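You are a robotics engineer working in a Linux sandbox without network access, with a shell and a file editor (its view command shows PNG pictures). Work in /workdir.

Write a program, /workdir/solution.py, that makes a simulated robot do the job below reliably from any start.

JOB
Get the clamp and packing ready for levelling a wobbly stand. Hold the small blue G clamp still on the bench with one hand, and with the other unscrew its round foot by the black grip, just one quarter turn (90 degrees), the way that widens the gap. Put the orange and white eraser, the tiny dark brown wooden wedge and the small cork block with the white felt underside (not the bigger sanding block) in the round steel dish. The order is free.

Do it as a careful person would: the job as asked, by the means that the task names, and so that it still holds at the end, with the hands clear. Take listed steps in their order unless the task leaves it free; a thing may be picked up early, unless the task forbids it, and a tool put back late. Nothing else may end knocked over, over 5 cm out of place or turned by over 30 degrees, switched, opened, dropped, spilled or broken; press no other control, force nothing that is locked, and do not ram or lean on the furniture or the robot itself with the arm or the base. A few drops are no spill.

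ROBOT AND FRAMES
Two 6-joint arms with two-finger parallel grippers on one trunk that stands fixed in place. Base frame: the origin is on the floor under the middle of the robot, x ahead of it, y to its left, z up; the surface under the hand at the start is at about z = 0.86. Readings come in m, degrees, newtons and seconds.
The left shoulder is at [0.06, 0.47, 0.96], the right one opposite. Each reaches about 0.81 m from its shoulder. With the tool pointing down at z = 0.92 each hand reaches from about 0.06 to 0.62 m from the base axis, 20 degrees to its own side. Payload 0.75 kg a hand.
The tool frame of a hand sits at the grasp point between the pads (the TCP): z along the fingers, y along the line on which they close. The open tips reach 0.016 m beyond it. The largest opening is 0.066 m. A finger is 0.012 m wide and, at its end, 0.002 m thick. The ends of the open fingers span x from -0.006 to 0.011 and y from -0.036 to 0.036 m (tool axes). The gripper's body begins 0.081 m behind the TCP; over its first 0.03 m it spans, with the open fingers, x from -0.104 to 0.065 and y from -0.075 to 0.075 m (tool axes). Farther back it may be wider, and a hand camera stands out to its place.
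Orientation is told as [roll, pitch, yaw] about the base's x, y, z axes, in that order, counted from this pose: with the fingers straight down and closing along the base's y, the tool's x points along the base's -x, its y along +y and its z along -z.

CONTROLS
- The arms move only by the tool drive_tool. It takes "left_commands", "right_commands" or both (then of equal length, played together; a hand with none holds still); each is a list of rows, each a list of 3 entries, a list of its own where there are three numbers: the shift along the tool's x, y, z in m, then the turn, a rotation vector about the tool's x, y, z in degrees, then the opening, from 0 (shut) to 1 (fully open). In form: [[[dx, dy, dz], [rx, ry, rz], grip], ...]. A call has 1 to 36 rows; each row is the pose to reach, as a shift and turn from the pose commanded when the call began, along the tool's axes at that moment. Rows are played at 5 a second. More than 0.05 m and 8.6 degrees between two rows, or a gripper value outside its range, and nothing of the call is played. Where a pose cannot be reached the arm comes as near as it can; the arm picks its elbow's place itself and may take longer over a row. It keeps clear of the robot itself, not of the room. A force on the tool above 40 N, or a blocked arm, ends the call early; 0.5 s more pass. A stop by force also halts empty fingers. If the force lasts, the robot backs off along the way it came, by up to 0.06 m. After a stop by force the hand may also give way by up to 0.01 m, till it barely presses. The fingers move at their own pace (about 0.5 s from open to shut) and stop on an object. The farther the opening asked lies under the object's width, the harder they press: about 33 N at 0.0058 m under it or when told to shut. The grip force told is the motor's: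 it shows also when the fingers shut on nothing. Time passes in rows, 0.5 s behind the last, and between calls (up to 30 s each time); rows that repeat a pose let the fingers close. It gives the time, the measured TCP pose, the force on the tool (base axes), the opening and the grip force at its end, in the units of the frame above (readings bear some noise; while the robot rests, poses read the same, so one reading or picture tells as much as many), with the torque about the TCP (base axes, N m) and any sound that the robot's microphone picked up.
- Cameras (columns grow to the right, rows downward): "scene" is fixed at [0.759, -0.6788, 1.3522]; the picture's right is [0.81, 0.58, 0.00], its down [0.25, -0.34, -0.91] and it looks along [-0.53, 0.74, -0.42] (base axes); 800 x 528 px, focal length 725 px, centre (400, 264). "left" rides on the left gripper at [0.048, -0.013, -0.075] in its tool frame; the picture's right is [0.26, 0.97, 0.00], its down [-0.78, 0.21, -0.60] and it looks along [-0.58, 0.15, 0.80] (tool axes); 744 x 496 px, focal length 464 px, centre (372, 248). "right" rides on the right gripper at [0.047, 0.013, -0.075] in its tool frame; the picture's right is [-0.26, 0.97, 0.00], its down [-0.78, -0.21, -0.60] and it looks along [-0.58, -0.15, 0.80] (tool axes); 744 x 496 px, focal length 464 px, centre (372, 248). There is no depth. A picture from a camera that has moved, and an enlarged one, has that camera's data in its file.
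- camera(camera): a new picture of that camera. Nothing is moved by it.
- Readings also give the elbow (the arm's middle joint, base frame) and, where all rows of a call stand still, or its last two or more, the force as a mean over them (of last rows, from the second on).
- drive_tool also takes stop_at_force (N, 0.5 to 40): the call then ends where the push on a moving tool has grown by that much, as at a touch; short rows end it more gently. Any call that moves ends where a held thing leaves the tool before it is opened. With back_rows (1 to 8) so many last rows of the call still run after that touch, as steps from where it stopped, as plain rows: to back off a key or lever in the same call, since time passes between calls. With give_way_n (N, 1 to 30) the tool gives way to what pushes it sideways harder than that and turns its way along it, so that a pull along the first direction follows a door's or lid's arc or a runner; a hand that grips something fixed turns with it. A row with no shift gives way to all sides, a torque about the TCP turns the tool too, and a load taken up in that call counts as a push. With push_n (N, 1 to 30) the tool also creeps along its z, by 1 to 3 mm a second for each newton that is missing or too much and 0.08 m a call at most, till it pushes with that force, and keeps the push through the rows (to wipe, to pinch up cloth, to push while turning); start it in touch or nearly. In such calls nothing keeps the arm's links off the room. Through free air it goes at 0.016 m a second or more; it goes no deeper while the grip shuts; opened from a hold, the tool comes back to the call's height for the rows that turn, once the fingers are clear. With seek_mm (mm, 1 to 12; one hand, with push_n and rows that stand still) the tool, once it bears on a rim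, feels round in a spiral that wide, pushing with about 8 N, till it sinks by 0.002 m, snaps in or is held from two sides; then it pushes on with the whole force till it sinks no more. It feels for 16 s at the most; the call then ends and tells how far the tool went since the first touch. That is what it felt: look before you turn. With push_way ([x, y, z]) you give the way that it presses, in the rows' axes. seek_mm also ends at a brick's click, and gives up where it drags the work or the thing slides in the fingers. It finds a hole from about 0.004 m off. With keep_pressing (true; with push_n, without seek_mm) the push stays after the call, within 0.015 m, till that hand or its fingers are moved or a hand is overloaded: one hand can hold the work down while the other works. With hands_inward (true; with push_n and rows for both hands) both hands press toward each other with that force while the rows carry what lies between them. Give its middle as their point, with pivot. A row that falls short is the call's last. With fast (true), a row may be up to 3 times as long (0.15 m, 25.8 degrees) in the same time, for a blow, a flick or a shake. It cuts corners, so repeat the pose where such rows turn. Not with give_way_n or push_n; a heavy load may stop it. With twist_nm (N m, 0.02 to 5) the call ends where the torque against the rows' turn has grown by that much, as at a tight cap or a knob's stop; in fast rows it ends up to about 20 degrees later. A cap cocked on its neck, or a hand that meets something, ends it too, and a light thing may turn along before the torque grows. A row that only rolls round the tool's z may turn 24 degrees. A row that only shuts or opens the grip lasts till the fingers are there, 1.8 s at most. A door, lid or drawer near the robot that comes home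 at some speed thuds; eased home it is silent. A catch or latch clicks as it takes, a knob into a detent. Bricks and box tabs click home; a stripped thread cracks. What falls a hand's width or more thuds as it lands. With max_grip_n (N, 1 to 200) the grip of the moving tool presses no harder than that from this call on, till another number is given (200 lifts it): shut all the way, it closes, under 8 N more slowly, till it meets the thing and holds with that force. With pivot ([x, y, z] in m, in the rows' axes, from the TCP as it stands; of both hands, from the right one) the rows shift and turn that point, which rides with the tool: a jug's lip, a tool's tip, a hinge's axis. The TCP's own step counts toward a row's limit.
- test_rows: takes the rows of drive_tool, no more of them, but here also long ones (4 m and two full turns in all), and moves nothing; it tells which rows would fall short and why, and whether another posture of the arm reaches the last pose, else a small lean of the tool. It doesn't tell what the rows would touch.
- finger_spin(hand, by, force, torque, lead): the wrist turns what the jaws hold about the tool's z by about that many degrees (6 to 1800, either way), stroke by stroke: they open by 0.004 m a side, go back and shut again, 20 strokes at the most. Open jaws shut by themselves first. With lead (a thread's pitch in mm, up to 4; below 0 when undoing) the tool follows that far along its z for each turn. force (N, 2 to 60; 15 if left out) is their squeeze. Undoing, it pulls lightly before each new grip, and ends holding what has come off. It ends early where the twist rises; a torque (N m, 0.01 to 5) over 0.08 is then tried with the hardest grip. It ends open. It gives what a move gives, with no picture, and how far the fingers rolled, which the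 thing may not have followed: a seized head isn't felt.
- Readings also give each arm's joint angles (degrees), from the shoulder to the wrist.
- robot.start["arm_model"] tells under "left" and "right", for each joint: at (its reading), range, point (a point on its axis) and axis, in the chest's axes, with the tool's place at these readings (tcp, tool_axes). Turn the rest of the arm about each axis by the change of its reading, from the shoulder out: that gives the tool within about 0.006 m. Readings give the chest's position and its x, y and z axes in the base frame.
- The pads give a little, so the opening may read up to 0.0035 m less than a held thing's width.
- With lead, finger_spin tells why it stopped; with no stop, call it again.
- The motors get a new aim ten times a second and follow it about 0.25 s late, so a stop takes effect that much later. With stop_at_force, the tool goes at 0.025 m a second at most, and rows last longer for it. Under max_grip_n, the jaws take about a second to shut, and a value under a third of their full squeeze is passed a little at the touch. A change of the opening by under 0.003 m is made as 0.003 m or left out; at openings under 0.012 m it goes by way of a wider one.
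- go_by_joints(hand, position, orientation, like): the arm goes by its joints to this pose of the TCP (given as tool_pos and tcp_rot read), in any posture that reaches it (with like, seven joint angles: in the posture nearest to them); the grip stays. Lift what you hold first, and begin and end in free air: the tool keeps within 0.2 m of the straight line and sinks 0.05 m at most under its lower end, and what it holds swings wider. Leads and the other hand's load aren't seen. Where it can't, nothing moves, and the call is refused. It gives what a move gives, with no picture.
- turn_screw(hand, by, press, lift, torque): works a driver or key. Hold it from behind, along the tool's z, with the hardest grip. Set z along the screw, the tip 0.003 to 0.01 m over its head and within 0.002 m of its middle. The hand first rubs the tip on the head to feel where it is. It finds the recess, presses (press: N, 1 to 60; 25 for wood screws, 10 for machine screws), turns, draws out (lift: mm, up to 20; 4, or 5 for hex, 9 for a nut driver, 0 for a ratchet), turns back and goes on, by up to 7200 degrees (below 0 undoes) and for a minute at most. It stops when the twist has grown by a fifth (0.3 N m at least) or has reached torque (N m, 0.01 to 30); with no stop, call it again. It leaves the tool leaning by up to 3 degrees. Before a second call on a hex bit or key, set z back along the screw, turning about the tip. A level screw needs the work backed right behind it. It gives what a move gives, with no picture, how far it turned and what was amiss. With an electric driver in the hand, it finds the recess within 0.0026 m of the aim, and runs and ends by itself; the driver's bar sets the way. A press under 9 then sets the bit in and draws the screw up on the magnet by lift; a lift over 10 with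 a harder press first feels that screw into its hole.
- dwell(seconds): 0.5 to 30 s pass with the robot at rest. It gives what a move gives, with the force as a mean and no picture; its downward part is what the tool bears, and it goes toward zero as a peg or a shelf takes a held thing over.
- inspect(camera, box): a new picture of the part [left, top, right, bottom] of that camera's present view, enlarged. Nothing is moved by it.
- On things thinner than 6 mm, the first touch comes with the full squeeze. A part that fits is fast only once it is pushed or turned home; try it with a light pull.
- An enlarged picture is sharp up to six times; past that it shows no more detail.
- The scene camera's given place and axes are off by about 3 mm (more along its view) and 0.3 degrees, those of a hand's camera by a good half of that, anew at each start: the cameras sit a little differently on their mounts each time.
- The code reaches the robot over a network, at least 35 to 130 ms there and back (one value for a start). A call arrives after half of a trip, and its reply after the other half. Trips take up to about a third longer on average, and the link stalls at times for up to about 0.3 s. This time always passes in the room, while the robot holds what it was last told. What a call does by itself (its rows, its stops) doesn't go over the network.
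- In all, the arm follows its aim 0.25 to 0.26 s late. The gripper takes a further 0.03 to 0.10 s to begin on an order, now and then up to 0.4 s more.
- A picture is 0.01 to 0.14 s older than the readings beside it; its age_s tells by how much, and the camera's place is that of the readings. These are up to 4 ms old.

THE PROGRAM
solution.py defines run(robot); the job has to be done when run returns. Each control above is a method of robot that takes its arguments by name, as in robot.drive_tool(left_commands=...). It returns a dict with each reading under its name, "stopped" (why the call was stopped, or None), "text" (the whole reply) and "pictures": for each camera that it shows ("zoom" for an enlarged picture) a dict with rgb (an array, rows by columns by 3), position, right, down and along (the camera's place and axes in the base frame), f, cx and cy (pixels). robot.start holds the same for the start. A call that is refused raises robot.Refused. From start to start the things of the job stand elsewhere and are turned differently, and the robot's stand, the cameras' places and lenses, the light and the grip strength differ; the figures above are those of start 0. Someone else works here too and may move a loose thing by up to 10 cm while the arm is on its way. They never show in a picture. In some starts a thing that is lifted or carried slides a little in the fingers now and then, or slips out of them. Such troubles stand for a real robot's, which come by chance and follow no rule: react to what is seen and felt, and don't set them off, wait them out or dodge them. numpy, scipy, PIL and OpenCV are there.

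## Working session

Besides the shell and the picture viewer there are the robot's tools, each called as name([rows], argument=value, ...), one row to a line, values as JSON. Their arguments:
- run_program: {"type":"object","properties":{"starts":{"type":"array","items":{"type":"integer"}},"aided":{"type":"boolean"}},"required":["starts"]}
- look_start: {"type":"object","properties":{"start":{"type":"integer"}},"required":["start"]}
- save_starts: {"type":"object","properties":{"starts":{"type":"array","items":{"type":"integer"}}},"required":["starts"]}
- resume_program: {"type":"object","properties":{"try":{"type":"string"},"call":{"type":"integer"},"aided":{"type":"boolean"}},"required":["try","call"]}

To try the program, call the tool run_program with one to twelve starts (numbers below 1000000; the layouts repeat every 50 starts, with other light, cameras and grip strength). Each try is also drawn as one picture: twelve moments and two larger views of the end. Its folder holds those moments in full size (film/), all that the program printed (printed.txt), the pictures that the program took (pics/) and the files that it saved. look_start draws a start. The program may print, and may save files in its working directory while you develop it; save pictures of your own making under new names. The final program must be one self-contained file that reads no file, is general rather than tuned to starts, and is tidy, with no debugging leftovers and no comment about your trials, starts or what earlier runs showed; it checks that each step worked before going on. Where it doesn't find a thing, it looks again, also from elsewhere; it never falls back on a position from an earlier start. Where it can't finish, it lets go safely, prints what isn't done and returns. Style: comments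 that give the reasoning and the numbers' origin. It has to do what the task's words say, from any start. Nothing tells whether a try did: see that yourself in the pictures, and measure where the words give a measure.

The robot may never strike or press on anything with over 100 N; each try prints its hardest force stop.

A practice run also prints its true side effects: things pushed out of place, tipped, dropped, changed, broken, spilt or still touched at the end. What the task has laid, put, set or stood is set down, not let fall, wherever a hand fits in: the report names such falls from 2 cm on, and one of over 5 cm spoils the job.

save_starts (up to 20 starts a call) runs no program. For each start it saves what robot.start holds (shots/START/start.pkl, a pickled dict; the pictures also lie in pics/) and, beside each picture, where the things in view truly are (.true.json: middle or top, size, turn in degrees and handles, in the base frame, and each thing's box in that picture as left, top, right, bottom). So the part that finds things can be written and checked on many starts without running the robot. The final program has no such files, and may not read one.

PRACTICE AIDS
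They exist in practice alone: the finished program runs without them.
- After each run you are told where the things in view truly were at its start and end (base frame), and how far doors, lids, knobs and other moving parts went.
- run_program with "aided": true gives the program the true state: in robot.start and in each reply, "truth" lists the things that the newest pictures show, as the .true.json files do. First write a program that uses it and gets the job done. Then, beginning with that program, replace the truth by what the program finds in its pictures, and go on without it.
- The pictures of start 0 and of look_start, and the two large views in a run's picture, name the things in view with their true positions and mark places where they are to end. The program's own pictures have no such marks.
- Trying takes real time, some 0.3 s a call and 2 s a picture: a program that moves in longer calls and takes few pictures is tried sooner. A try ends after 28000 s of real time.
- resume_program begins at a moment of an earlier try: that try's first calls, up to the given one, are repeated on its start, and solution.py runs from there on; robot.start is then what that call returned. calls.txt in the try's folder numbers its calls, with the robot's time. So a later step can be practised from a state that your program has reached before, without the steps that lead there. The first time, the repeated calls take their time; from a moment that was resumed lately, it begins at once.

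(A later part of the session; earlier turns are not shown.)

```bash
cd /workdir; cat src/30_vision.py
```

```text
# ---------------------------------------------------------------------- vision
# A colour is told by three numbers from the logarithms of R, G and B, each counted from the
# bench's own colour in the same camera, which takes out exposure and colour cast.
COLOUR_AXES = np.array([[1, 0, -1],              # warmth
                        [-1, 2, -1],             # yellow against red
                        [1 / 3, 1 / 3, 1 / 3]], np.float32)      # brightness
GRAIN = np.array([0.07, 0.035, 0.35])    # how much the bench's wood varies in them
#COLOURS
GREYS = ("white", "steel", "black")      # these overlap, so they are not told from each other
MIRRORED = ("orange", "mahogany", "cork")        # the dish also shows the colours of its contents


def likelihood(colours, material):
    total = 0.0
    for weight, *numbers in COLOURS[material]:
        (w, y, b), spread, (y_on_w, b_on_w) = numbers[:3], numbers[3:6], numbers[6:]
        warm = colours[..., 0] - w
        misfit = ((warm / spread[0]) ** 2
                  + ((colours[..., 1] - y - y_on_w * warm) / spread[1]) ** 2
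                  + ((colours[..., 2] - b - b_on_w * warm) / spread[2]) ** 2)
        # Student's tails: a strange light lowers the likelihood without ruling the material out.
        total = total + weight / float(np.prod(spread)) * (1 + misfit / 7) ** -5
    return total


def camera_pose(picture):
    axes = np.array([picture["right"], picture["down"], picture["along"]]).T
    return pose(picture["position"], Rotation.from_matrix(axes).as_matrix())


class View:
    """A picture, its camera's pose in the base frame, and the pixels that are covered."""

    def __init__(self, picture, woods, covers, tool=None, mount=None):
        """woods: the bench's colour in this camera's pictures so far. covers: (parts, pose) that
        block the view. A hand's camera sits at `mount` on `tool`."""
        self.f, self.centre = picture["f"], np.array([picture["cx"], picture["cy"]]) - 0.5
        self.camera = camera_pose(picture) if tool is None else tool @ mount
        # How far the camera may be from there (m, radians), as a shift and turn of the pivot:
        # the scene camera's stated error, or that of a hand's readings.
        self.pivot = self.camera if tool is None else tool
        self.spread = np.repeat((0.003, 0.005) if tool is None else (0.0035, 0.04), 3)
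        smooth = cv2.GaussianBlur(picture["rgb"].astype(np.float32), (0, 0), 0.8)
        self.colours = np.log(smooth + 8) @ COLOUR_AXES.T      # + 8 keeps dark grain small
        self.covered = np.zeros(self.colours.shape[:2], np.uint8)
        for parts, where in covers:
            self.cover(parts, where)
        if not woods or self.pivot[2, 3] > BENCH + 0.12:         # lower views show too little bench
            woods.append(self.bench_colour())
        self.colours -= np.median(woods, 0).astype(np.float32)
        self.shares, self.likelihoods = {}, None

    def bench_colour(self):
        """The commonest colour on the bench. The search for it begins a little on the warm and
        bright side, away from the steel dish and the shadows."""
        rows, columns = np.nonzero(self.covered[::4, ::4] == 0)
        bench = on_bench(self.on_level(4 * np.c_[columns, rows], BENCH), -0.04)
        sample = self.colours[4 * rows, 4 * columns][bench if bench.sum() > 200 else ...]
        wood = np.percentile(sample, 60, axis=0)
        for width in (2.5, 1.5, 1.0):
            near = (np.abs(sample - wood) < width * GRAIN).all(1)
            if near.sum() > 200:
                wood = np.median(sample[near], 0)
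        return wood

    def share(self, material):
        """For each pixel the chance that it shows this material."""
        if material not in self.shares:
            if self.likelihoods is None:
                soft = cv2.GaussianBlur(self.colours, (0, 0), 1.0)
                self.likelihoods = {m: likelihood(soft, m) for m in COLOURS}
            own = [material, *MIRRORED] if material == "steel" else [material]
            rivals = [m for m in COLOURS if m not in own and not (m in GREYS and material in GREYS)]
            mine, theirs = (sum(self.likelihoods[m] for m in group) for group in (own, rivals))
            self.shares[material] = (mine / (mine + theirs + ANY_COLOUR)).astype(np.float32)
        return self.shares[material]

    def pixels(self, points):
        """Pixels of points given in the camera's frame."""
        return points[..., :2] / np.maximum(points[..., 2:], 0.005) * self.f + self.centre

    def project(self, points):
        return self.pixels(apply(inv(self.camera), np.atleast_2d(points)))

    def on_level(self, pixels, z):
        """Where the pixels' rays meet the height z; NaN if they don't."""
        flat = (np.atleast_2d(pixels) - self.centre) / self.f
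        rays = np.c_[flat, np.ones(len(flat))] @ self.camera[:3, :3].T
        length = (z - self.camera[2, 3]) / np.where(rays[:, 2] < -0.03, rays[:, 2], np.nan)
        return self.camera[:3, 3] + rays * length[:, None]

    def hull(self, part, in_camera):
        return cv2.convexHull(self.pixels(apply(in_camera, part.corners)).astype(np.float32))[:, 0]

    def cover(self, parts, where, margin=6):
        """Mark the pixels behind these parts, and a margin, as telling nothing."""
        in_camera = inv(self.camera) @ where
        for part in parts:
            if apply(in_camera, part.corners)[:, 2].min() > 0.005:
                hull = self.hull(part, in_camera).astype(np.int32)
                cv2.fillConvexPoly(self.covered, hull, 1)
                cv2.polylines(self.covered, [hull], True, 1, 2 * margin + 1)

    def sample(self, image, pixels, outside=0.0):
        at = pixels.astype(np.float32)
        return cv2.remap(image, at[..., 0], at[..., 1], cv2.INTER_LINEAR, borderValue=outside)


def outline(view, parts, in_camera, count=140):
    """Points spread along the parts' common outline: their places on the model, outward
    normals in the picture, the parts' rounding and materials."""
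    hulls = []
    for part in parts:
        at = view.pixels(apply(in_camera, part.corners)).astype(np.float32)
        order = cv2.convexHull(at, returnPoints=False)[:, 0]
        along = np.roll(at[order], -1, 0) - at[order]
        lengths = np.maximum(norm(along, axis=1), 1e-6)
        hulls.append((order, at[order], lengths, along[:, ::-1] * [1, -1] / lengths[:, None]))
    spacing = sum(h[2].sum() for h in hulls) / count
    radii = [p.rounding * view.f / max(apply(in_camera, p.corners)[:, 2].mean(), 0.005)
             for p in parts]
    found = []
    for i, (part, (order, _, lengths, normals)) in enumerate(zip(parts, hulls)):
        ends = np.cumsum(lengths)
        way = np.arange(spacing / 2, ends[-1], spacing)
        edge = np.searchsorted(ends, way)
        s = 1 - ((ends[edge] - way) / lengths[edge])[:, None]
        points = part.corners[order[edge]] * (1 - s) + part.corners[np.roll(order, -1)[edge]] * s
        beside = view.pixels(apply(in_camera, points)) + normals[edge] * (radii[i] + 1.5)
        free = np.ones(len(way), bool)
        for j, (_, corners, _, outward) in enumerate(hulls):
            if j != i:
                free &= ((beside[:, None] - corners) * outward).sum(-1).max(1) > radii[j] + 0.5
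        found.append((points[free], normals[edge][free], np.full(free.sum(), part.rounding),
                      np.full(free.sum(), part.material)))
    return [np.concatenate(column) for column in zip(*found)]


def edges(view, at, normals, materials, reach):
    """For each outline point: how far out along its normal (px) the material ends, how clearly
    (0 to 1), and whether the place can be seen at all."""
    step, n, band = max(0.5, reach / 10), 10, 5
    ticks = np.arange(-n - band, n + band + 1)
    rays = at[:, None] + normals[:, None] * (step * ticks)[:, None]
    lines = [rays + k * (normals[:, ::-1] * [1, -1])[:, None] for k in (-1.5, 0, 1.5)]
    colours = sum(view.sample(view.colours, l) for l in lines) / 3
    share = np.zeros(rays.shape[:2])
    for material in set(materials):
        rows = materials == material
        share[rows] = sum(view.sample(view.share(material), l[rows]) for l in lines) / 3
    covered = view.sample(view.covered, rays, 1) > 0
    covered = ndimage.maximum_filter1d(covered, 5, axis=1)[:, band:-band]
    # The material has to end there, and the colour has to change sharply.
    ends = ndimage.correlate1d(share, np.r_[np.ones(band), 0, -np.ones(band)] / band, axis=1)
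    ends = np.maximum(ends[:, band:-band], 0) * ~covered
    change = norm(np.gradient(colours, axis=1) * [1, 1.5, 1], axis=-1)[:, band:-band]
    score = ends * change * np.exp(-0.5 * (ticks[band:-band] / n) ** 2)
    best = np.clip(score.argmax(1), 1, 2 * n - 1)
    rows = np.arange(len(at))
    a, b, c = (score[rows, best + k] for k in (-1, 0, 1))
    between = np.clip((a - c) / (2 * np.minimum(a - 2 * b + c, -1e-9)), -0.5, 0.5)
    return (best - n + between) * step, ends[rows, best], ~covered[:, n]


def fit(view, parts, placing, spread, reaches):
    """Lay the parts' outline on the picture's edges. placing(x) gives the parts' pose in the
    camera's frame; x is held to zero as firmly as `spread` says. Returns x, its covariance, the
    share of the visible outline that lies on an edge, and the share of it that is visible."""
    x, firmness = np.zeros(len(spread)), np.diag(spread ** -2)
    nudges = np.diag(1e-4 * spread)
    for reach in reaches:
        points, normals, rounding, materials = outline(view, parts, placing(x))
        if len(points) < 10:
            return x, inv(firmness), 0.0, 0.0

        def places(y):
            seen = apply(placing(y), points)
            return view.pixels(seen) + normals * (rounding * view.f / seen[:, 2])[:, None]

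        at = places(x)
        offset, clarity, visible = edges(view, at, normals, materials, reach)
        slopes = np.stack([((places(x + d) - at) * normals).sum(1) / d.sum() for d in nudges], 1)
        left = offset
        for tolerance in (reach, reach / 3, reach / 5):
            # Errors along one edge go together, so a point counts as if it were 3 px uncertain.
            weights = clarity / (1 + (left / max(tolerance, 0.8)) ** 2) ** 2 / 9
            total = slopes.T @ (weights[:, None] * slopes) + firmness
            change = np.linalg.solve(total, slopes.T @ (weights * offset) - firmness @ x)
            left = offset - slopes @ change
        x = x + change
    on_edge = np.minimum(2 * clarity, 1) / (1 + (left / (0.6 * reach)) ** 4)
    return x, inv(total), float(on_edge[visible].sum() / max(visible.sum(), 1)), visible.mean()
```

```bash
cd /workdir; cat src/35_search.py src/40_arm.py
```

```text
def silhouette(view, parts, in_camera, to_small, size):
    """The parts drawn from back to front on a small picture: a mask for each material."""
    masks = {p.material: np.zeros((size, size), np.float32) for p in parts}
    for part in sorted(parts, key=lambda p: -apply(in_camera, p.corners)[:, 2].mean()):
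        hull = np.clip(16 * to_small(view.hull(part, in_camera)), -1e5, 1e5).astype(np.int32)
        for material, mask in masks.items():
            cv2.fillConvexPoly(mask, hull, float(material == part.material), shift=4)
    return masks


def spots(view, shape, level, wanted, count=5):
    """Places on the bench where the picture has a patch of the shape's colour and rough size."""
    (x0, y0), (x1, y1) = WORK_AREA
    step, height = 0.005, level + shape.middle[2]
    grid = np.moveaxis(np.mgrid[x0:x1:step, y0:y1:step, height:height + 1], 0, -1)[:, :, 0]
    share = view.sample(view.share(shape.material) * (view.covered == 0), view.project(grid))
    rays = grid - view.camera[:3, 3]
    share *= rays[..., 2] < -0.2 * norm(rays, axis=-1)      # flatter rays smear a thing out
    radius = shape.radius / step
    peaks = (ndimage.gaussian_filter(share, radius / 2)
             - 0.8 * ndimage.gaussian_filter(share, radius * 1.5))
    top = (peaks == ndimage.maximum_filter(peaks, int(2 * radius))) & (peaks > 0.08)
    return list(filter(wanted, grid[top][np.argsort(-peaks[top])]))[:count]


def matches(view, shape, spot, level, count=3):
    """The poses near a spot whose silhouettes match the colours best, on any side and turned
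    any way. The picture is scaled down to 10 px for the shape's radius."""
    size, half = 110, 35
    scale = 10 * norm(spot - view.camera[:3, 3]) / (shape.radius * view.f)
    middle = view.project(spot)[0]
    pixels = middle + (np.dstack(np.meshgrid(*[np.arange(size)] * 2)) - size / 2) / scale
    visible = np.float32(view.sample(view.covered, pixels, 1) == 0)
    shares = {p.material: view.sample(view.share(p.material), pixels) * visible
              for p in shape.parts}

    def total(image, mask):
        return cv2.matchTemplate(image, mask, cv2.TM_CCORR)

    found = []
    for rest, yaw in itertools.product(shape.rests, range(0, 360, 360 if shape is DISH else 15)):
        lying = turn("z", yaw) @ rest
        own = apply(lying, shape.middle[None])[0]
        lying = shifted(lying, np.r_[spot[:2] - own[:2], level])
        masks = silhouette(view, shape.parts, inv(view.camera) @ lying,
                           lambda at: (at - middle) * scale + half, 2 * half)
        whole = sum(masks.values())
        halo = cv2.dilate(whole, np.ones((7, 7))) - whole
        # The tenth added below the line keeps a pose from winning by being hidden.
        score = (sum(total(shares[m], masks[m]) for m in masks)
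                 / (total(visible, whole) + 0.1 * whole.sum() + 1)
                 - total(shares[shape.material], halo) / (total(visible, halo) + 1))
        _, best, _, corner = cv2.minMaxLoc(score)
        there = view.on_level(middle + (np.array(corner) + half - size / 2) / scale, spot[2])[0]
        if best > 0.25 and on_bench(there):
            found.append((best - 0.05 * (rest is not shape.rests[0]), shifted(lying, there - spot)))
    found.sort(key=lambda f: -f[0])
    return [f[1] for f in found[:count] if f[0] > found[0][0] - 0.1]


Sighting = collections.namedtuple("Sighting", "pose error quality visible doubt")


def small_pose(x):
    return pose(x[:3], Rotation.from_rotvec(x[3:]).as_matrix())


def small_vector(where):
    return np.concatenate([where[..., :3, 3], np.radians(rotvec(where[..., :3, :3]))], -1)


def filling(view, parts, in_camera):
    """The share of the visible silhouette that has the colours it should."""
    at = np.concatenate([view.hull(p, in_camera) for p in parts])
    low, size = at.min(0), 48
    scale = size / np.ptp(at, axis=0).max()
    pixels = low + np.dstack(np.meshgrid(*[np.arange(size)] * 2)) / scale
    visible = view.sample(view.covered, pixels, 1) == 0
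    masks = silhouette(view, parts, in_camera, lambda p: (p - low) * scale, size)
    right = sum((view.sample(view.share(m), pixels) * masks[m])[visible].sum() for m in masks)
    return right / (sum(masks.values())[visible].sum() + 1)


def sight(view, parts, guess, leeway=None, freedom=(0.03, 0.03, 0.5), reach=0.012):
    """Fit parts that lie near the guess: their place and heading on the level (`freedom`: m and
    radians), together with the error of the camera's pose (`leeway`, else the view's spread)."""
    leeway = view.spread if leeway is None else np.array(leeway)
    mount = inv(view.camera) @ view.pivot

    def lying(x):
        return shifted(turn("z", np.degrees(x[2])) @ pose(axes=guess[:3, :3]),
                       guess[:3, 3] + [x[0], x[1], 0])

    def placing(x):
        return mount @ inv(small_pose(x[3:])) @ inv(view.pivot) @ lying(x)

    # Edges are looked for within `reach` at first, then ever nearer, at last within 1.3 mm.
    per_metre = view.f / norm(guess[:3, 3] - view.camera[:3, 3])
    reaches = np.clip(per_metre * np.geomspace(reach, 0.0013, int(500 * reach)), 3, 70)
    x, doubt, on_edge, visible = fit(view, parts, placing, np.r_[freedom, leeway], reaches)
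    strain = np.sum((x[3:] / leeway) ** 2)       # a thing of another size needs a wrong camera
    filled = min(1.0, 0.4 + filling(view, parts, placing(x)))
    return Sighting(lying(x), small_pose(x[3:]), on_edge * filled / (1 + (strain / 25) ** 2),
                    visible, doubt[3:, 3:])


def merit(sighting):
    return sighting.quality * min(1.0, 0.3 + sighting.visible)


def search(view, shape, level=BENCH, wanted=lambda spot: True):
    """Sightings of the shape anywhere in the picture, the best first."""
    found = []
    for spot in spots(view, shape, level, wanted):
        tried = [sight(view, shape.parts, guess) for guess in matches(view, shape, spot, level)]
        found += sorted(tried, key=merit)[-1:]
    return sorted(found, key=merit, reverse=True)


def grip_angle(view, clamp, expected):
    """The grip's turn about the screw, from the steps in brightness between its flats. An
    octagon repeats every 45 degrees. As a stroke can slip but hardly overshoot, the answer is
    taken from 30 degrees under `expected` to 15 over it."""
    # Centre the model on the grip's own outline first: 0.2 mm sideways would be a degree.
    in_camera = inv(view.camera) @ clamp
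    parts = [grip_part(expected)]
    x, *_ = fit(view, parts, lambda x: in_camera @ pose(x), np.array([1, 2, 0.5]) / 1000, (8, 5, 4))
    in_camera = in_camera @ pose(x)
    eye = inv(in_camera)[:3, 3] - GRIP_MIDDLE
    facing = np.degrees(np.arctan2(eye[2], eye[1]))
    # The edges lie on a cylinder round the screw. Unrolled, it shows them as straight steps.
    around, along = np.meshgrid(np.radians(facing + np.arange(-52, 52.1, 0.5)),
                                np.linspace(-0.017, 0.017, 60))
    points = GRIP_MIDDLE + np.stack([along, GRIP_RADIUS * np.cos(around),
                                     GRIP_RADIUS * np.sin(around)], -1)
    pixels = view.pixels(apply(in_camera, points))
    visible = view.sample(view.covered, pixels, 1).max(1) == 0
    if visible.sum() < 15:
        return None
    profile = view.sample(view.colours, pixels)[visible, :, 2].mean(0)
    steps = np.abs(ndimage.gaussian_filter1d(profile, 3, order=1, mode="nearest")) ** 2
    phase = (steps * np.exp(8j * (around[0] - np.pi / 8))).sum() / (steps.sum() + 1e-12)
    if abs(phase) < 0.5:                 # the steps don't fall 45 degrees apart
        return None
    return expected + (np.degrees(np.angle(phase)) / 8 - expected + 30) % 45 - 30


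# ------------------------------------------------------------------------- arms
OPEN = 0.066                             # the widest opening
TRAVEL_HEIGHT = BENCH + 0.10             # a TCP this high clears all that lies in the work area
# Each joint's reading is off by a fixed angle: some 2.5 degrees at the three of the wrist, which
# shoulder and elbow make up for in these shares, and 0.25 more at all six. That explains a hand's
# error to within 2 mm and 0.7 degrees. (All measured on the robot.)
SHARES = np.array([[-0.42, 0, 0, 1, 0, 0], [0, -0.35, -0.55, 0, 1, 0], [0, 0, 0, 0, 0, 1]])
OFFSET_DOUBT = 2.5 ** 2 * SHARES.T @ SHARES + 0.25 ** 2 * np.eye(6)
REST_DOUBT = np.diag(np.repeat((0.002, 0.012), 3) ** 2)


class Trouble(Exception):
    """A step didn't work out; the job goes on with a fresh look."""


class Arm:
    """Moves a hand to true poses. Two things lie between a command and the hand: the joints lag
    behind the command, which the readings show, and the hand is off its readings, which only its
    camera shows. Of that, `offsets` hold for all postures, and `error` is the rest in this one."""

    def __init__(self, robot, name):
        self.robot, self.name, self.side = robot, name, 1 if name == "left" else -1
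        self.chain = Chain(robot.start["arm_model"][name], np.array(robot.start["chest position"]))
        self.offsets, self.firmness, self.pull = np.zeros(6), inv(OFFSET_DOUBT), np.zeros(6)
        self.note(robot.start)
        self.given_mount = inv(self.reading) @ camera_pose(robot.start["pictures"][name])
        self.mount = self.true_mount(robot.start["pictures"][name])
        self.error, self.opening, self.woods = np.eye(4), OPEN, []
        self.learned = np.zeros((2, 6))  # further lag of each joint, going down and going up
        self.aim = self.way = None       # the commanded pose; which way each joint went last

    def note(self, reply):
        axes = Rotation.from_euler("xyz", reply[self.name + "_tcp_rot"], degrees=True)
        self.reading = pose(reply[self.name + "_tool_pos"], axes.as_matrix() @ DOWN)
        self.gap = reply[self.name + "_finger_gap"]
        self.angles = reply[self.name + "_joint angles"]

    def true_mount(self, picture):
        """The camera's given place on the hand is some 2 mm off, too much for a pinch just above
        the bench. The outline of the fingers in its picture tells by how much."""
        fingers = finger_parts(self.gap)
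        view = View(picture, [], [(fingers, self.reading)], self.reading, self.given_mount)
        view.covered[:] = 0
        shift, _, on_edge, _ = fit(view, fingers[:2], lambda x: inv(self.given_mount @ pose(x)),
                                   np.array([2, 2, 3]) / 1000, (25, 15, 8, 4, 3))
        return self.given_mount @ pose(shift * (on_edge > 0.3))

    @property
    def joints(self):
        return self.chain.inverse(self.reading) + self.offsets

    @property
    def expected(self):
        """The reading, with the joints' offsets put right."""
        read, right = self.chain.forward(np.array([self.joints - self.offsets, self.joints]))
        return self.reading @ inv(read) @ right

    @property
    def tool(self):
        return self.expected @ self.error

    def learn(self, view, sighting):
        """Add up what a sighting tells about the offsets, as the sums of a least-squares fit."""
        slopes = small_vector(inv(self.chain.forward(self.joints))
                              @ self.chain.forward(self.joints + np.eye(6))).T
        assumed = slopes @ self.offsets + small_vector(self.error)
        # What the picture has added to the firmness that the fit began with.
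        told = inv(sighting.doubt) - np.diag(view.spread ** -2)
        pull = told @ assumed + inv(sighting.doubt) @ small_vector(sighting.error)
        passed = slopes.T @ inv(np.eye(6) + told @ REST_DOUBT)
        self.firmness, self.pull = self.firmness + passed @ told @ slopes, self.pull + passed @ pull

    def start_afresh(self):
        """Before a change of posture: drop the old one's error, and take up what was learned."""
        self.error, self.offsets = np.eye(4), np.linalg.solve(self.firmness, self.pull)

    def covers(self):
        return finger_parts(self.gap) + HAND_BODY, self.tool

    def view(self, covers=()):
        picture = self.robot.camera(camera=self.name)["pictures"][self.name]
        self.reading = camera_pose(picture) @ inv(self.given_mount)
        covers = [(finger_parts(self.gap), self.tool), *covers]
        return View(picture, self.woods, covers, self.tool, self.mount)

    def went(self, reply):
        """Whether a call ran to its end. With the elbow bent by under 45 degrees, the joints'
        friction alone can read as 40 N and stop it; any other stop is trouble."""
        self.note(reply)
        why = reply["stopped"]
        if why:
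            self.aim = None
            if "force" not in why or self.joints[2] - self.offsets[2] > 45:
                raise Trouble(f"the {self.name} arm was {why}")
        return not why

    def drive(self, steps):
        """One call: rows to these poses, counted from the commanded one."""
        rows = [[step[:3, 3].tolist(), rotvec(step[:3, :3]).tolist(), self.opening / OPEN]
                for step in steps]
        return self.went(self.robot.drive_tool(**{self.name + "_commands": rows}))

    def jump(self, aim):
        """Command a pose outright, by the joints. Beyond full stretch that is refused."""
        angles = Rotation.from_matrix(aim[:3, :3] @ DOWN).as_euler("xyz", degrees=True)
        with contextlib.suppress(self.robot.Refused):
            if self.went(self.robot.go_by_joints(hand=self.name, position=aim[:3, 3].tolist(),
                                                 orientation=angles.tolist(), like=self.angles)):
                self.aim = aim

    def take_aim(self):
        """Rows count from the commanded pose, which isn't told, and which a stop changes. So a
        known one is set: 15 mm up, as the arm sags about that much below it."""
        aim = shifted(self.reading, 0.015 * UP)
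        self.jump(aim)
        self.aim, self.way = aim, np.zeros(6)

    def play(self, aims):
        for first in range(0, len(aims), 36):
            batch = np.array(aims[first:first + 36])
            if not self.drive(inv(self.aim) @ batch):
                return False
            self.aim = batch[-1]
        return True

    def lag(self, joints, way):
        """Degrees by which the command has to lead each joint: a part for weight and a part for
        friction, against the way it goes. Both were measured; the shoulder's grow with reach."""
        reach = norm((self.chain.forward(joints)[:3, 3] - self.chain.shoulder)[:2])
        weight = np.array([0, 3.35 * reach - 0.35, -0.31, 0, -0.1, 0])
        friction = np.array([0.16, 0.34 + 1.44 * reach, 0.34, 0.12, 0.19, 0.19])
        return weight + way * friction + np.abs(way) * self.learned[(way > 0) * 1, range(6)]

    def follow(self, tools, free=True):
        """Go through these true poses, one a row. In `free` air the hand has to arrive, and
        what is left of the lag is learned for the next move."""
        fresh = self.aim is None
        if fresh:
            self.take_aim()
        at, aims, moved = self.joints, [], np.zeros(6, bool)
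        for joints in self.chain.inverse(np.asarray(tools) @ inv(self.error)):
            joints[2] = max(joints[2], 8 + self.offsets[2])      # never a quite straight elbow
            moves = np.abs(joints - at) > (0.05, 0.05, 0.07, 0.15, 0.15, 0.3)    # about 0.5 mm
            self.way = np.where(moves, np.sign(joints - at), self.way)
            at, moved = np.where(moves, joints, at), moved | moves
            aims.append(self.chain.forward(at - self.offsets + self.lag(at, self.way)))
        rows = [row for a, b in zip([self.aim] + aims, aims + aims[-1:])
                for row in line(a, b, 0.049, 8.4)]       # the longest row allowed
        if not self.play(rows):
            # Friction would stop further rows, too. Go on by the joints, while the hand follows.
            nearest = np.argmin([np.dot(apart(self.tool, tool), (1, 0.002)) for tool in tools])
            for index in range(min(nearest + 1, len(tools) - 1), len(tools)):
                self.jump(aims[index])
                if apart(self.tool, tools[index])[0] > 0.012:
                    break
        short = apart(self.tool, tools[-1])[0]
        if free and short > 0.012 and not fresh:         # more than lag: the command has shifted
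            self.aim = None
            self.follow(tools[-1:])
        elif free and short > 0.025:
            raise Trouble(f"the {self.name} hand doesn't get to where it is sent")
        elif free:
            left = np.clip(at - self.joints, -0.5, 0.5)
            self.learned[(self.way > 0) * 1, range(6)] += 0.8 * left * moved
            self.learned = np.clip(self.learned, -1, 1)

    def straight(self, tool, step=0.012, free=True):
        self.follow(line(self.tool, tool, step, 4), free)

    def settle(self, tool, tolerance=0.0015):
        """Take up what the last move left. That may be due to a touch, so it isn't kept."""
        learned = self.learned.copy()
        for _ in range(3):
            if apart(self.tool, tool)[0] > tolerance:
                self.follow([tool])
        self.learned = learned

    def swing(self, tool, step=0.03):
        """Go by the joints, which keeps the wrist within its range; rise early, sink late."""
        start, end = self.joints, self.chain.inverse(tool @ inv(self.error))
        n = int(max(2, 1.4 * apart(self.tool, tool)[0] / step, np.abs(end - start).max() / 6))
        s = (1 - np.cos(np.pi * np.arange(1, n + 1) / n)) / 2        # a soft start and stop
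        tools = self.chain.forward(start + s[:, None] * (end - start)) @ self.error
        climb = tool[2, 3] - self.tool[2, 3]
        tools[:, 2, 3] = self.tool[2, 3] + climb * (1 - (1 - s) ** 2 if climb > 0 else s ** 2)
        self.follow(tools)

    def raised(self, tool, height):
        """The pose lifted to a height; where the arm is at full stretch, also drawn back."""
        inward = self.chain.shoulder - tool[:3, 3]
        inward = np.r_[inward[:2] / norm(inward[:2]), 0]
        backs = np.outer(np.arange(0, 0.08, 0.005), inward)
        ups = shifted(tool, max(height - tool[2, 3], 0) * UP + backs)
        bends = self.chain.inverse(ups @ inv(self.error))[:, 2]
        return ups[np.argmax(bends >= min(20, bends.max()))]

    def rise(self, height=TRAVEL_HEIGHT):
        if self.tool[2, 3] < height - 0.01:
            self.straight(self.raised(self.tool, height), 0.02)

    def grip(self, opening):
        self.opening = float(np.clip(opening, 0, OPEN))
        if not any(self.drive([np.eye(4)] * 3) for _ in range(4)):
            raise Trouble(f"the {self.name} fingers keep being stopped")

    def holds(self):
        """Whether something keeps the shut fingers apart; the thinnest thing is 12 mm."""
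        return self.opening == 0 and self.gap > 0.004

    def park(self):
        """High over its own side, out of the other arm's way."""
        self.rise()
        self.start_afresh()
        home = pose([0.29, self.side * 0.40, BENCH + 0.22]) @ turn("z", -15 * self.side)
        if apart(self.tool, home @ pose(axes=DOWN))[0] > 0.03:
            self.swing(home @ pose(axes=DOWN))

    def heading(self, point):
        return np.degrees(np.arctan2(*(point - self.chain.shoulder)[1::-1]))

    def distance(self, point):
        return norm((point - self.chain.shoulder)[:2])
```

```bash
cd /workdir; cat src/50_plan.py
```

```text
# --------------------------------------------------------------------- planning
# Many poses of the hand are tried, and the cheapest is taken. A cost of 1 is about what it is
# worth to give up all the wanted room beside the fingers.
PADS = np.array([0.003, 0.0, 0.013])     # where the fingertips pinch, in the tool frame
BACK = np.array([0.15, 0.0, -1.0])       # the way back from a grasp; it keeps the thing in view
STATIONS = (0.075, 0.03)                 # how far back on it the hand stops to look
HALF_PICTURE = (0.75, 0.5)               # a hand camera's half width and height over its focal length
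CLUTTER_HEIGHT = 0.035                   # of the sponge, tins and blocks that lie about


class Thing:
    def __init__(self, shape, where=None):
        self.shape, self.name, self.pose = shape, shape.name, where
        self.packed = False              # in the dish, by the last look
        self.stowed = None               # its pose when it was last let go or seen in the dish
        self.missing = False             # a search of the whole bench hasn't found it

    @property
    def middle(self):
        return apply(self.pose, self.shape.middle[None])[0]

    def distance(self, points):
        local = (points - self.pose[:3, 3]) @ self.pose[:3, :3]
        if self.shape is DISH:
            return np.maximum(norm(local[..., :2], axis=-1) - DISH_RIM, local[..., 2] - DISH_HEIGHT)
        return np.min([part.distance(local) for part in self.shape.parts], 0)


def finger_points(gap, length=0.071):
    """Points along the edges of both fingers, this far from the tips, for the opening(s)."""
    z = 16 - np.arange(0, 1000 * length + 1, 7.1)
    x0, x1, y0, y1 = (np.interp(-z, -FINGER[:, 0], column) for column in FINGER.T[1:])
    one = np.concatenate([np.c_[x, y, z] for x in (x0, x1) for y in (y0, y1)]) / 1000
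    one = one + np.multiply.outer(gap, [0, 0.5, 0])[..., None, :]
    return np.concatenate([one, one * [1, -1, 1]], -2)


BODY_POINTS = np.array([[x, y, part.high[2]] for part in HAND_BODY[:3]
                        for x in np.linspace(part.low[0], part.high[0], 4)
                        for y in np.linspace(part.low[1], part.high[1], 4)])


def combinations(*values):
    return np.array(list(itertools.product(*values)), float).T


def hand_axes(heading, roll, lean):
    """The fingers point down and `lean` on along the heading; `roll` tips them about it."""
    return turn("z", heading) @ turn("x", roll) @ turn("y", -lean) @ pose(axes=DOWN)


def lack(room, wanted):
    """Cost of having less room than wanted: 1 at none, and steeply more for an overlap."""
    return np.maximum(1 - room / wanted, 0) ** 2


def stretch_cost(arm, *tools):
    """Joints within 12 degrees of their limits leave little for corrections."""
    slack = np.min([arm.chain.slack(t @ inv(arm.error)) for t in tools], 0)
    return np.where(slack < 0, np.inf, lack(slack, 12))


def body_cost(tools, obstacles):
    body = apply(tools, BODY_POINTS)
    cost = 0.5 * lack(body[..., 2].min(-1) - BENCH - CLUTTER_HEIGHT, 0.012)
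    return cost + sum(2 * lack(thing.distance(body).min(-1), 0.012) for thing in obstacles)


def cheapest(costs, further):
    """Index and total of the best candidate. further(indices) adds costs that are slow to work
    out, so it is asked only while a candidate can still win."""
    order, best = np.argsort(costs), (None, np.inf)
    for first in range(0, len(order), 200):
        batch = order[first:first + 200]
        if not costs[batch[0]] < best[1]:
            break
        totals = costs[batch] + further(batch)
        if totals.min() < best[1]:
            best = batch[totals.argmin()], totals.min()
    return best


Grasp = collections.namedtuple("Grasp", "cost tool opening width")


def best_grasp(arm, axes, points, heights, openings, widths, costs, obstacles):
    """Choose among pinches with these axes over these points, the lower fingertip at these
    heights. The way in has to be within reach and free, too."""
    tips = apply(axes, finger_points(openings, 0))[..., 2].min(-1)
    tools = pose(np.c_[(points - axes[:, :3, :3] @ PADS)[:, :2], heights - tips], axes[:, :3, :3])
    ways = [tools @ pose(back * BACK) for back in (0, 0.015, *STATIONS)]
    costs = costs + stretch_cost(arm, ways[0], ways[2])

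    def crowding(batch):
        fingers = np.concatenate([apply(way[batch], finger_points(openings[batch]))
                                  for way in ways], 1)
        return (sum(lack(thing.distance(fingers).min(-1), 0.006) for thing in obstacles)
                + np.max([body_cost(way[batch], obstacles) for way in ways[::2]], 0))

    index, cost = cheapest(costs, crowding)
    if index is None:
        return Grasp(np.inf, None, 0, 0)
    return Grasp(cost, tools[index], openings[index], widths[index])


def needed_lean(arm, point):
    """The outward lean that leaves the elbow some 30 degrees of bend over a far point. By the
    arm's lengths it grows by a degree for each 4 mm beyond 0.54 m from the shoulder."""
    return np.clip((arm.distance(point) - 0.54) / 0.004, 25, 55)


def plan_pick(arm, thing, wanted_lean, obstacles):
    """Pinch a thing across its width. With the lean that the dish will need, it arrives flat.
    Far out, the hand may have to come askew; the jaws then turn the thing as they shut."""
    size = np.ptp(thing.shape.corners, axis=0)
    across = 1 if abs(thing.pose[2, 1]) < 0.7 else 2             # its height, if on its side
    heights = apply(thing.pose, thing.shape.corners)[:, 2]
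    low, tall = max(heights.min(), BENCH), np.ptp(heights)
    flip, skew, roll, lean, along, depth, margin = combinations(
        (-90, 90), (0, -15, 15, -28, 28, -40, 40), (0, -7, 7, -14, 14), range(-10, 46, 5),
        (0, -0.14, 0.14, -0.28, 0.28), (0.021, 0.010), (0.008, 0.004))
    heading = np.degrees(np.arctan2(*thing.pose[1::-1, across])) + flip + skew
    weight = thing.shape.corners.mean(0) + thing.shape.heavy_end
    points = apply(thing.pose, weight + np.outer(along * size[0], [1, 0, 0]))
    slant = np.radians(np.abs(skew))
    openings = (size[across] + 0.011 * np.sin(slant)) / np.cos(slant) + 2 * margin
    tips = low + np.maximum(tall - depth, 0.2 * tall)
    # A rolled hand has one fingertip higher, which mustn't pass over a thin thing.
    upper = tips + (openings + size[across]) / 2 * np.sin(np.radians(np.abs(roll)))
    costs = (np.abs(lean - wanted_lean) / 50 + np.abs(skew) / 20 + np.abs(roll) / 20
             + 1.5 * np.abs(along) + 0.6 * (depth < 0.02) + 0.4 * (margin < 0.008)
             + 3 * lack(low + tall - upper, 0.007) + np.where(openings > OPEN, np.inf, 0))
    return best_grasp(arm, hand_axes(heading, roll, lean), points, tips, openings,
                      np.full(len(costs), size[across]), costs, obstacles)


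def pinched(thing, tool):
    """A thing's pose in the hand once the jaws have squared and centred it."""
    held = inv(tool) @ thing.pose
    across = held[:3, np.abs(held[1, :3]).argmax()]
    sine = np.cross(across, [0, np.sign(across[1]), 0])
    square = Rotation.from_rotvec(sine / np.sinc(np.arcsin(norm(sine)) / np.pi)).as_matrix()
    held = pose(PADS, square) @ pose(-PADS) @ held
    return shifted(held, apply(held, thing.shape.corners).mean(0) * [0, -1, 0])


def plan_hold(arm, clamp, obstacles):
    """Pinch the clamp's back or its fixed jaw, away from the hand that turns the grip."""
    places = np.array([(x, 0.028, 0) for x in (-0.026, -0.012, 0.002)]      # x, y, direction
                      + [(-0.046, y, 90) for y in (-0.02, -0.005)])
    place, flip, roll, lean, margin = combinations(range(len(places)), (0, 180), (0, -7, 7),
                                                   range(-10, 46, 5), (0.008, 0.005))
    x, y, direction = places[place.astype(int)].T
    heading = np.degrees(np.arctan2(*clamp.pose[1::-1, 0])) + direction + flip
    costs = np.abs(lean - 20) / 50 + np.abs(roll) / 20 + 0.4 * (margin < 0.008)
    widths = np.full(len(costs), 0.0156)
    return best_grasp(arm, hand_axes(heading, roll, lean), apply(clamp.pose, np.c_[x, y, 0 * x]),
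                      BENCH + 0.008, widths + 2 * margin, widths, costs, obstacles + [clamp])


def on_grip(clamp, roll, lean):
    """The hand on the grip, rolled about the screw, pointing at the frame. The tips reach only
    3 mm past the axis, which is 12 mm up: the lower one has to stay off the bench."""
    axes = hand_axes(180, 0, lean)
    tips = apply(axes, finger_points(0.0, 0))[..., 2].min(-1)
    shift = np.concatenate([-(axes[..., :3, :3] @ PADS)[..., :2], -tips[..., None] - 0.003], -1)
    return clamp.pose @ pose(GRIP_MIDDLE) @ turn("x", roll) @ shifted(axes, shift)


Stroke = collections.namedtuple("Stroke", "cost roll lean sweep")


def plan_stroke(arm, clamp, angle, by, obstacles):
    """Roll and lean at which to take the grip, now at `angle`, to turn it on `by` degrees: on
    its flats and with the hand upright if the reach allows."""
    roll, lean = combinations(angle % 45 + np.arange(-90, 46, 7.5), range(0, 51, 5))
    ends = [on_grip(clamp, roll + part, lean) for part in (0, by)]
    sweep = np.stack(ends + [end @ pose(STATIONS[0] * BACK) for end in ends], 1)
    tipped = np.maximum(np.abs(roll), np.abs(roll + by))
    costs = (np.abs(lean - 25) / 50 + np.abs((roll - angle + 22.5) % 45 - 22.5) / 22.5
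             + (tipped / 30) ** 4 + stretch_cost(arm, *sweep.swapaxes(0, 1))
             + body_cost(sweep, obstacles).max(1))
    best = costs.argmin()
    return Stroke(costs[best], roll[best], lean[best], sweep[best])


def laid_down(shape, where):
    """How a thing comes to lie on the dish's floor when it is let go at this pose."""
    rest = max(shape.rests, key=lambda r: r[2, :3] @ where[2, :3])       # the side it is nearest to
    heading = (where @ inv(rest))[:2, :2]
    lying = turn("z", np.degrees(np.arctan2(heading[1, 0] - heading[0, 1], heading.trace()))) @ rest
    offset = (apply(where, shape.corners) - apply(lying, shape.corners)).mean(0)
    return shifted(lying, np.r_[offset[:2], FLOOR])


Places = collections.namedtuple("Places", "shape costs tools lying footprints fingers")


def places_in_dish(arm, shape, held, opening, dish, obstacles):
    """Ways to set down a thing that sits at `held` in the hand: for each spot and heading in
    the dish, the cheapest. Only where nothing else reaches is it let go above the floor."""
    grid = [p for p in itertools.product(np.arange(-0.045, 0.046, 0.009), repeat=2)
            if norm(p) < 0.05]
    cell, swerve, roll, lean, drop = combinations(range(len(grid)), range(-40, 41, 20),
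                                                  range(-20, 21, 10), range(0, 61, 5),
                                                  (0, 0.012, 0.028))
    axes = hand_axes(arm.heading(dish.middle) + swerve, roll, lean)
    corners = apply(axes @ held, shape.corners)
    middles = corners.mean(1)
    lowest = np.minimum(corners[..., 2].min(1),
                        apply(axes, finger_points(opening, 0))[..., 2].min(1))
    spot = dish.middle[:2] + np.array(grid)[cell.astype(int)]
    tools = shifted(axes, np.c_[spot - middles[:, :2], FLOOR + drop - lowest])
    # How far its middle sinks when it is let go and falls flat.
    fall = drop + middles[:, 2] - lowest - np.ptp(shape.corners[:, 2]) / 2
    out = norm(apply(tools @ held, shape.corners)[..., :2] - dish.middle[:2], axis=-1).max(1)
    costs = (np.maximum(fall, 0) / 0.015) ** 2 + fall / 0.03 + lack(FLOOR_RADIUS - out, 0.005)
    keep = np.flatnonzero((costs < 12) & (fall < 0.042))
    costs[keep] += stretch_cost(arm, tools[keep])
    keep = keep[np.isfinite(costs[keep])]
    for batch in np.array_split(keep, len(keep) // 1000 + 1):
        fingers = apply(tools[batch], finger_points(opening))
        height = fingers[..., 2] - BENCH
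        wall = np.interp(height, (FLOOR - BENCH, DISH_HEIGHT), (FLOOR_RADIUS, MOUTH_RADIUS))
        room = np.maximum(wall - norm(fingers[..., :2] - dish.middle[:2], axis=-1),
                          height - DISH_HEIGHT)
        costs[batch] += 2 * lack(room.min(1), 0.008) + body_cost(tools[batch], obstacles + [dish])
    keep = keep[np.argsort(costs[keep])]
    keep = keep[np.sort(np.unique(np.c_[cell, swerve][keep], axis=0, return_index=True)[1])][:200]
    things = tools[keep] @ held
    lying = shifted(turn("z", np.degrees(np.arctan2(things[:, 1, 0], things[:, 0, 0]))),
                    np.c_[spot[keep], np.full(len(keep), FLOOR)])
    low, high = shape.corners.min(0), shape.corners.max(0)
    footprint = np.array([[x, y, 0.006] for x in np.linspace(low[0], high[0], 9)
                          for y in np.linspace(low[1], high[1], 5)])
    return Places(shape, costs[keep], tools[keep], lying, apply(lying, footprint),
                  apply(tools[keep], finger_points(opening, 0.036)))


def overlook(arm, tool, dish):
    """A pose like `tool`, so that the hand's error is much the same, but at travelling height
    and drawn back till the camera has most of the dish's rim in its picture."""
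    top = arm.raised(tool, TRAVEL_HEIGHT + 0.01)
    ahead = (top @ arm.mount)[:3, 2] * [1, 1, 0]
    backs = np.arange(0, 0.13, 0.01)
    tools = shifted(top, -np.outer(backs, ahead / norm(ahead)))
    rim = apply(inv(tools @ arm.mount) @ dish.pose, DISH.parts[0].corners)
    seen = (np.abs(rim[..., :2]) < rim[..., 2:] * HALF_PICTURE).all(-1).mean(-1)
    return tools[np.argmin(5 * np.maximum(0.85 - seen, 0) + 3 * backs + stretch_cost(arm, tools))]


def clash(places, thing):
    """Cost for each of the places of a thing that lies in the dish already."""
    return (2 * lack(thing.distance(places.footprints).min(-1), 0.008)
            + lack(thing.distance(places.fingers).min(-1), 0.005))


def plan_packing(turns, packed):
    """Index and cost of the first thing's place that leaves the best room for the later ones.
    The dish is small for all three with fingers between them."""
    total = 0.0
    for i, places in enumerate(turns):
        shape = [-1 if k == i else 1 for k in range(len(turns))]
        own = places.costs + sum(clash(places, thing) for thing in packed)
        total = total + np.float32(own).reshape(shape)
        for j, earlier in enumerate(turns[:i]):
            pairs = np.float32([clash(places, Thing(earlier.shape, at)) for at in earlier.lying])
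            total = total + pairs.reshape([len(t.costs) if k in (i, j) else 1
                                           for k, t in enumerate(turns)])
    return np.unravel_index(total.argmin(), total.shape), float(total.min())
```

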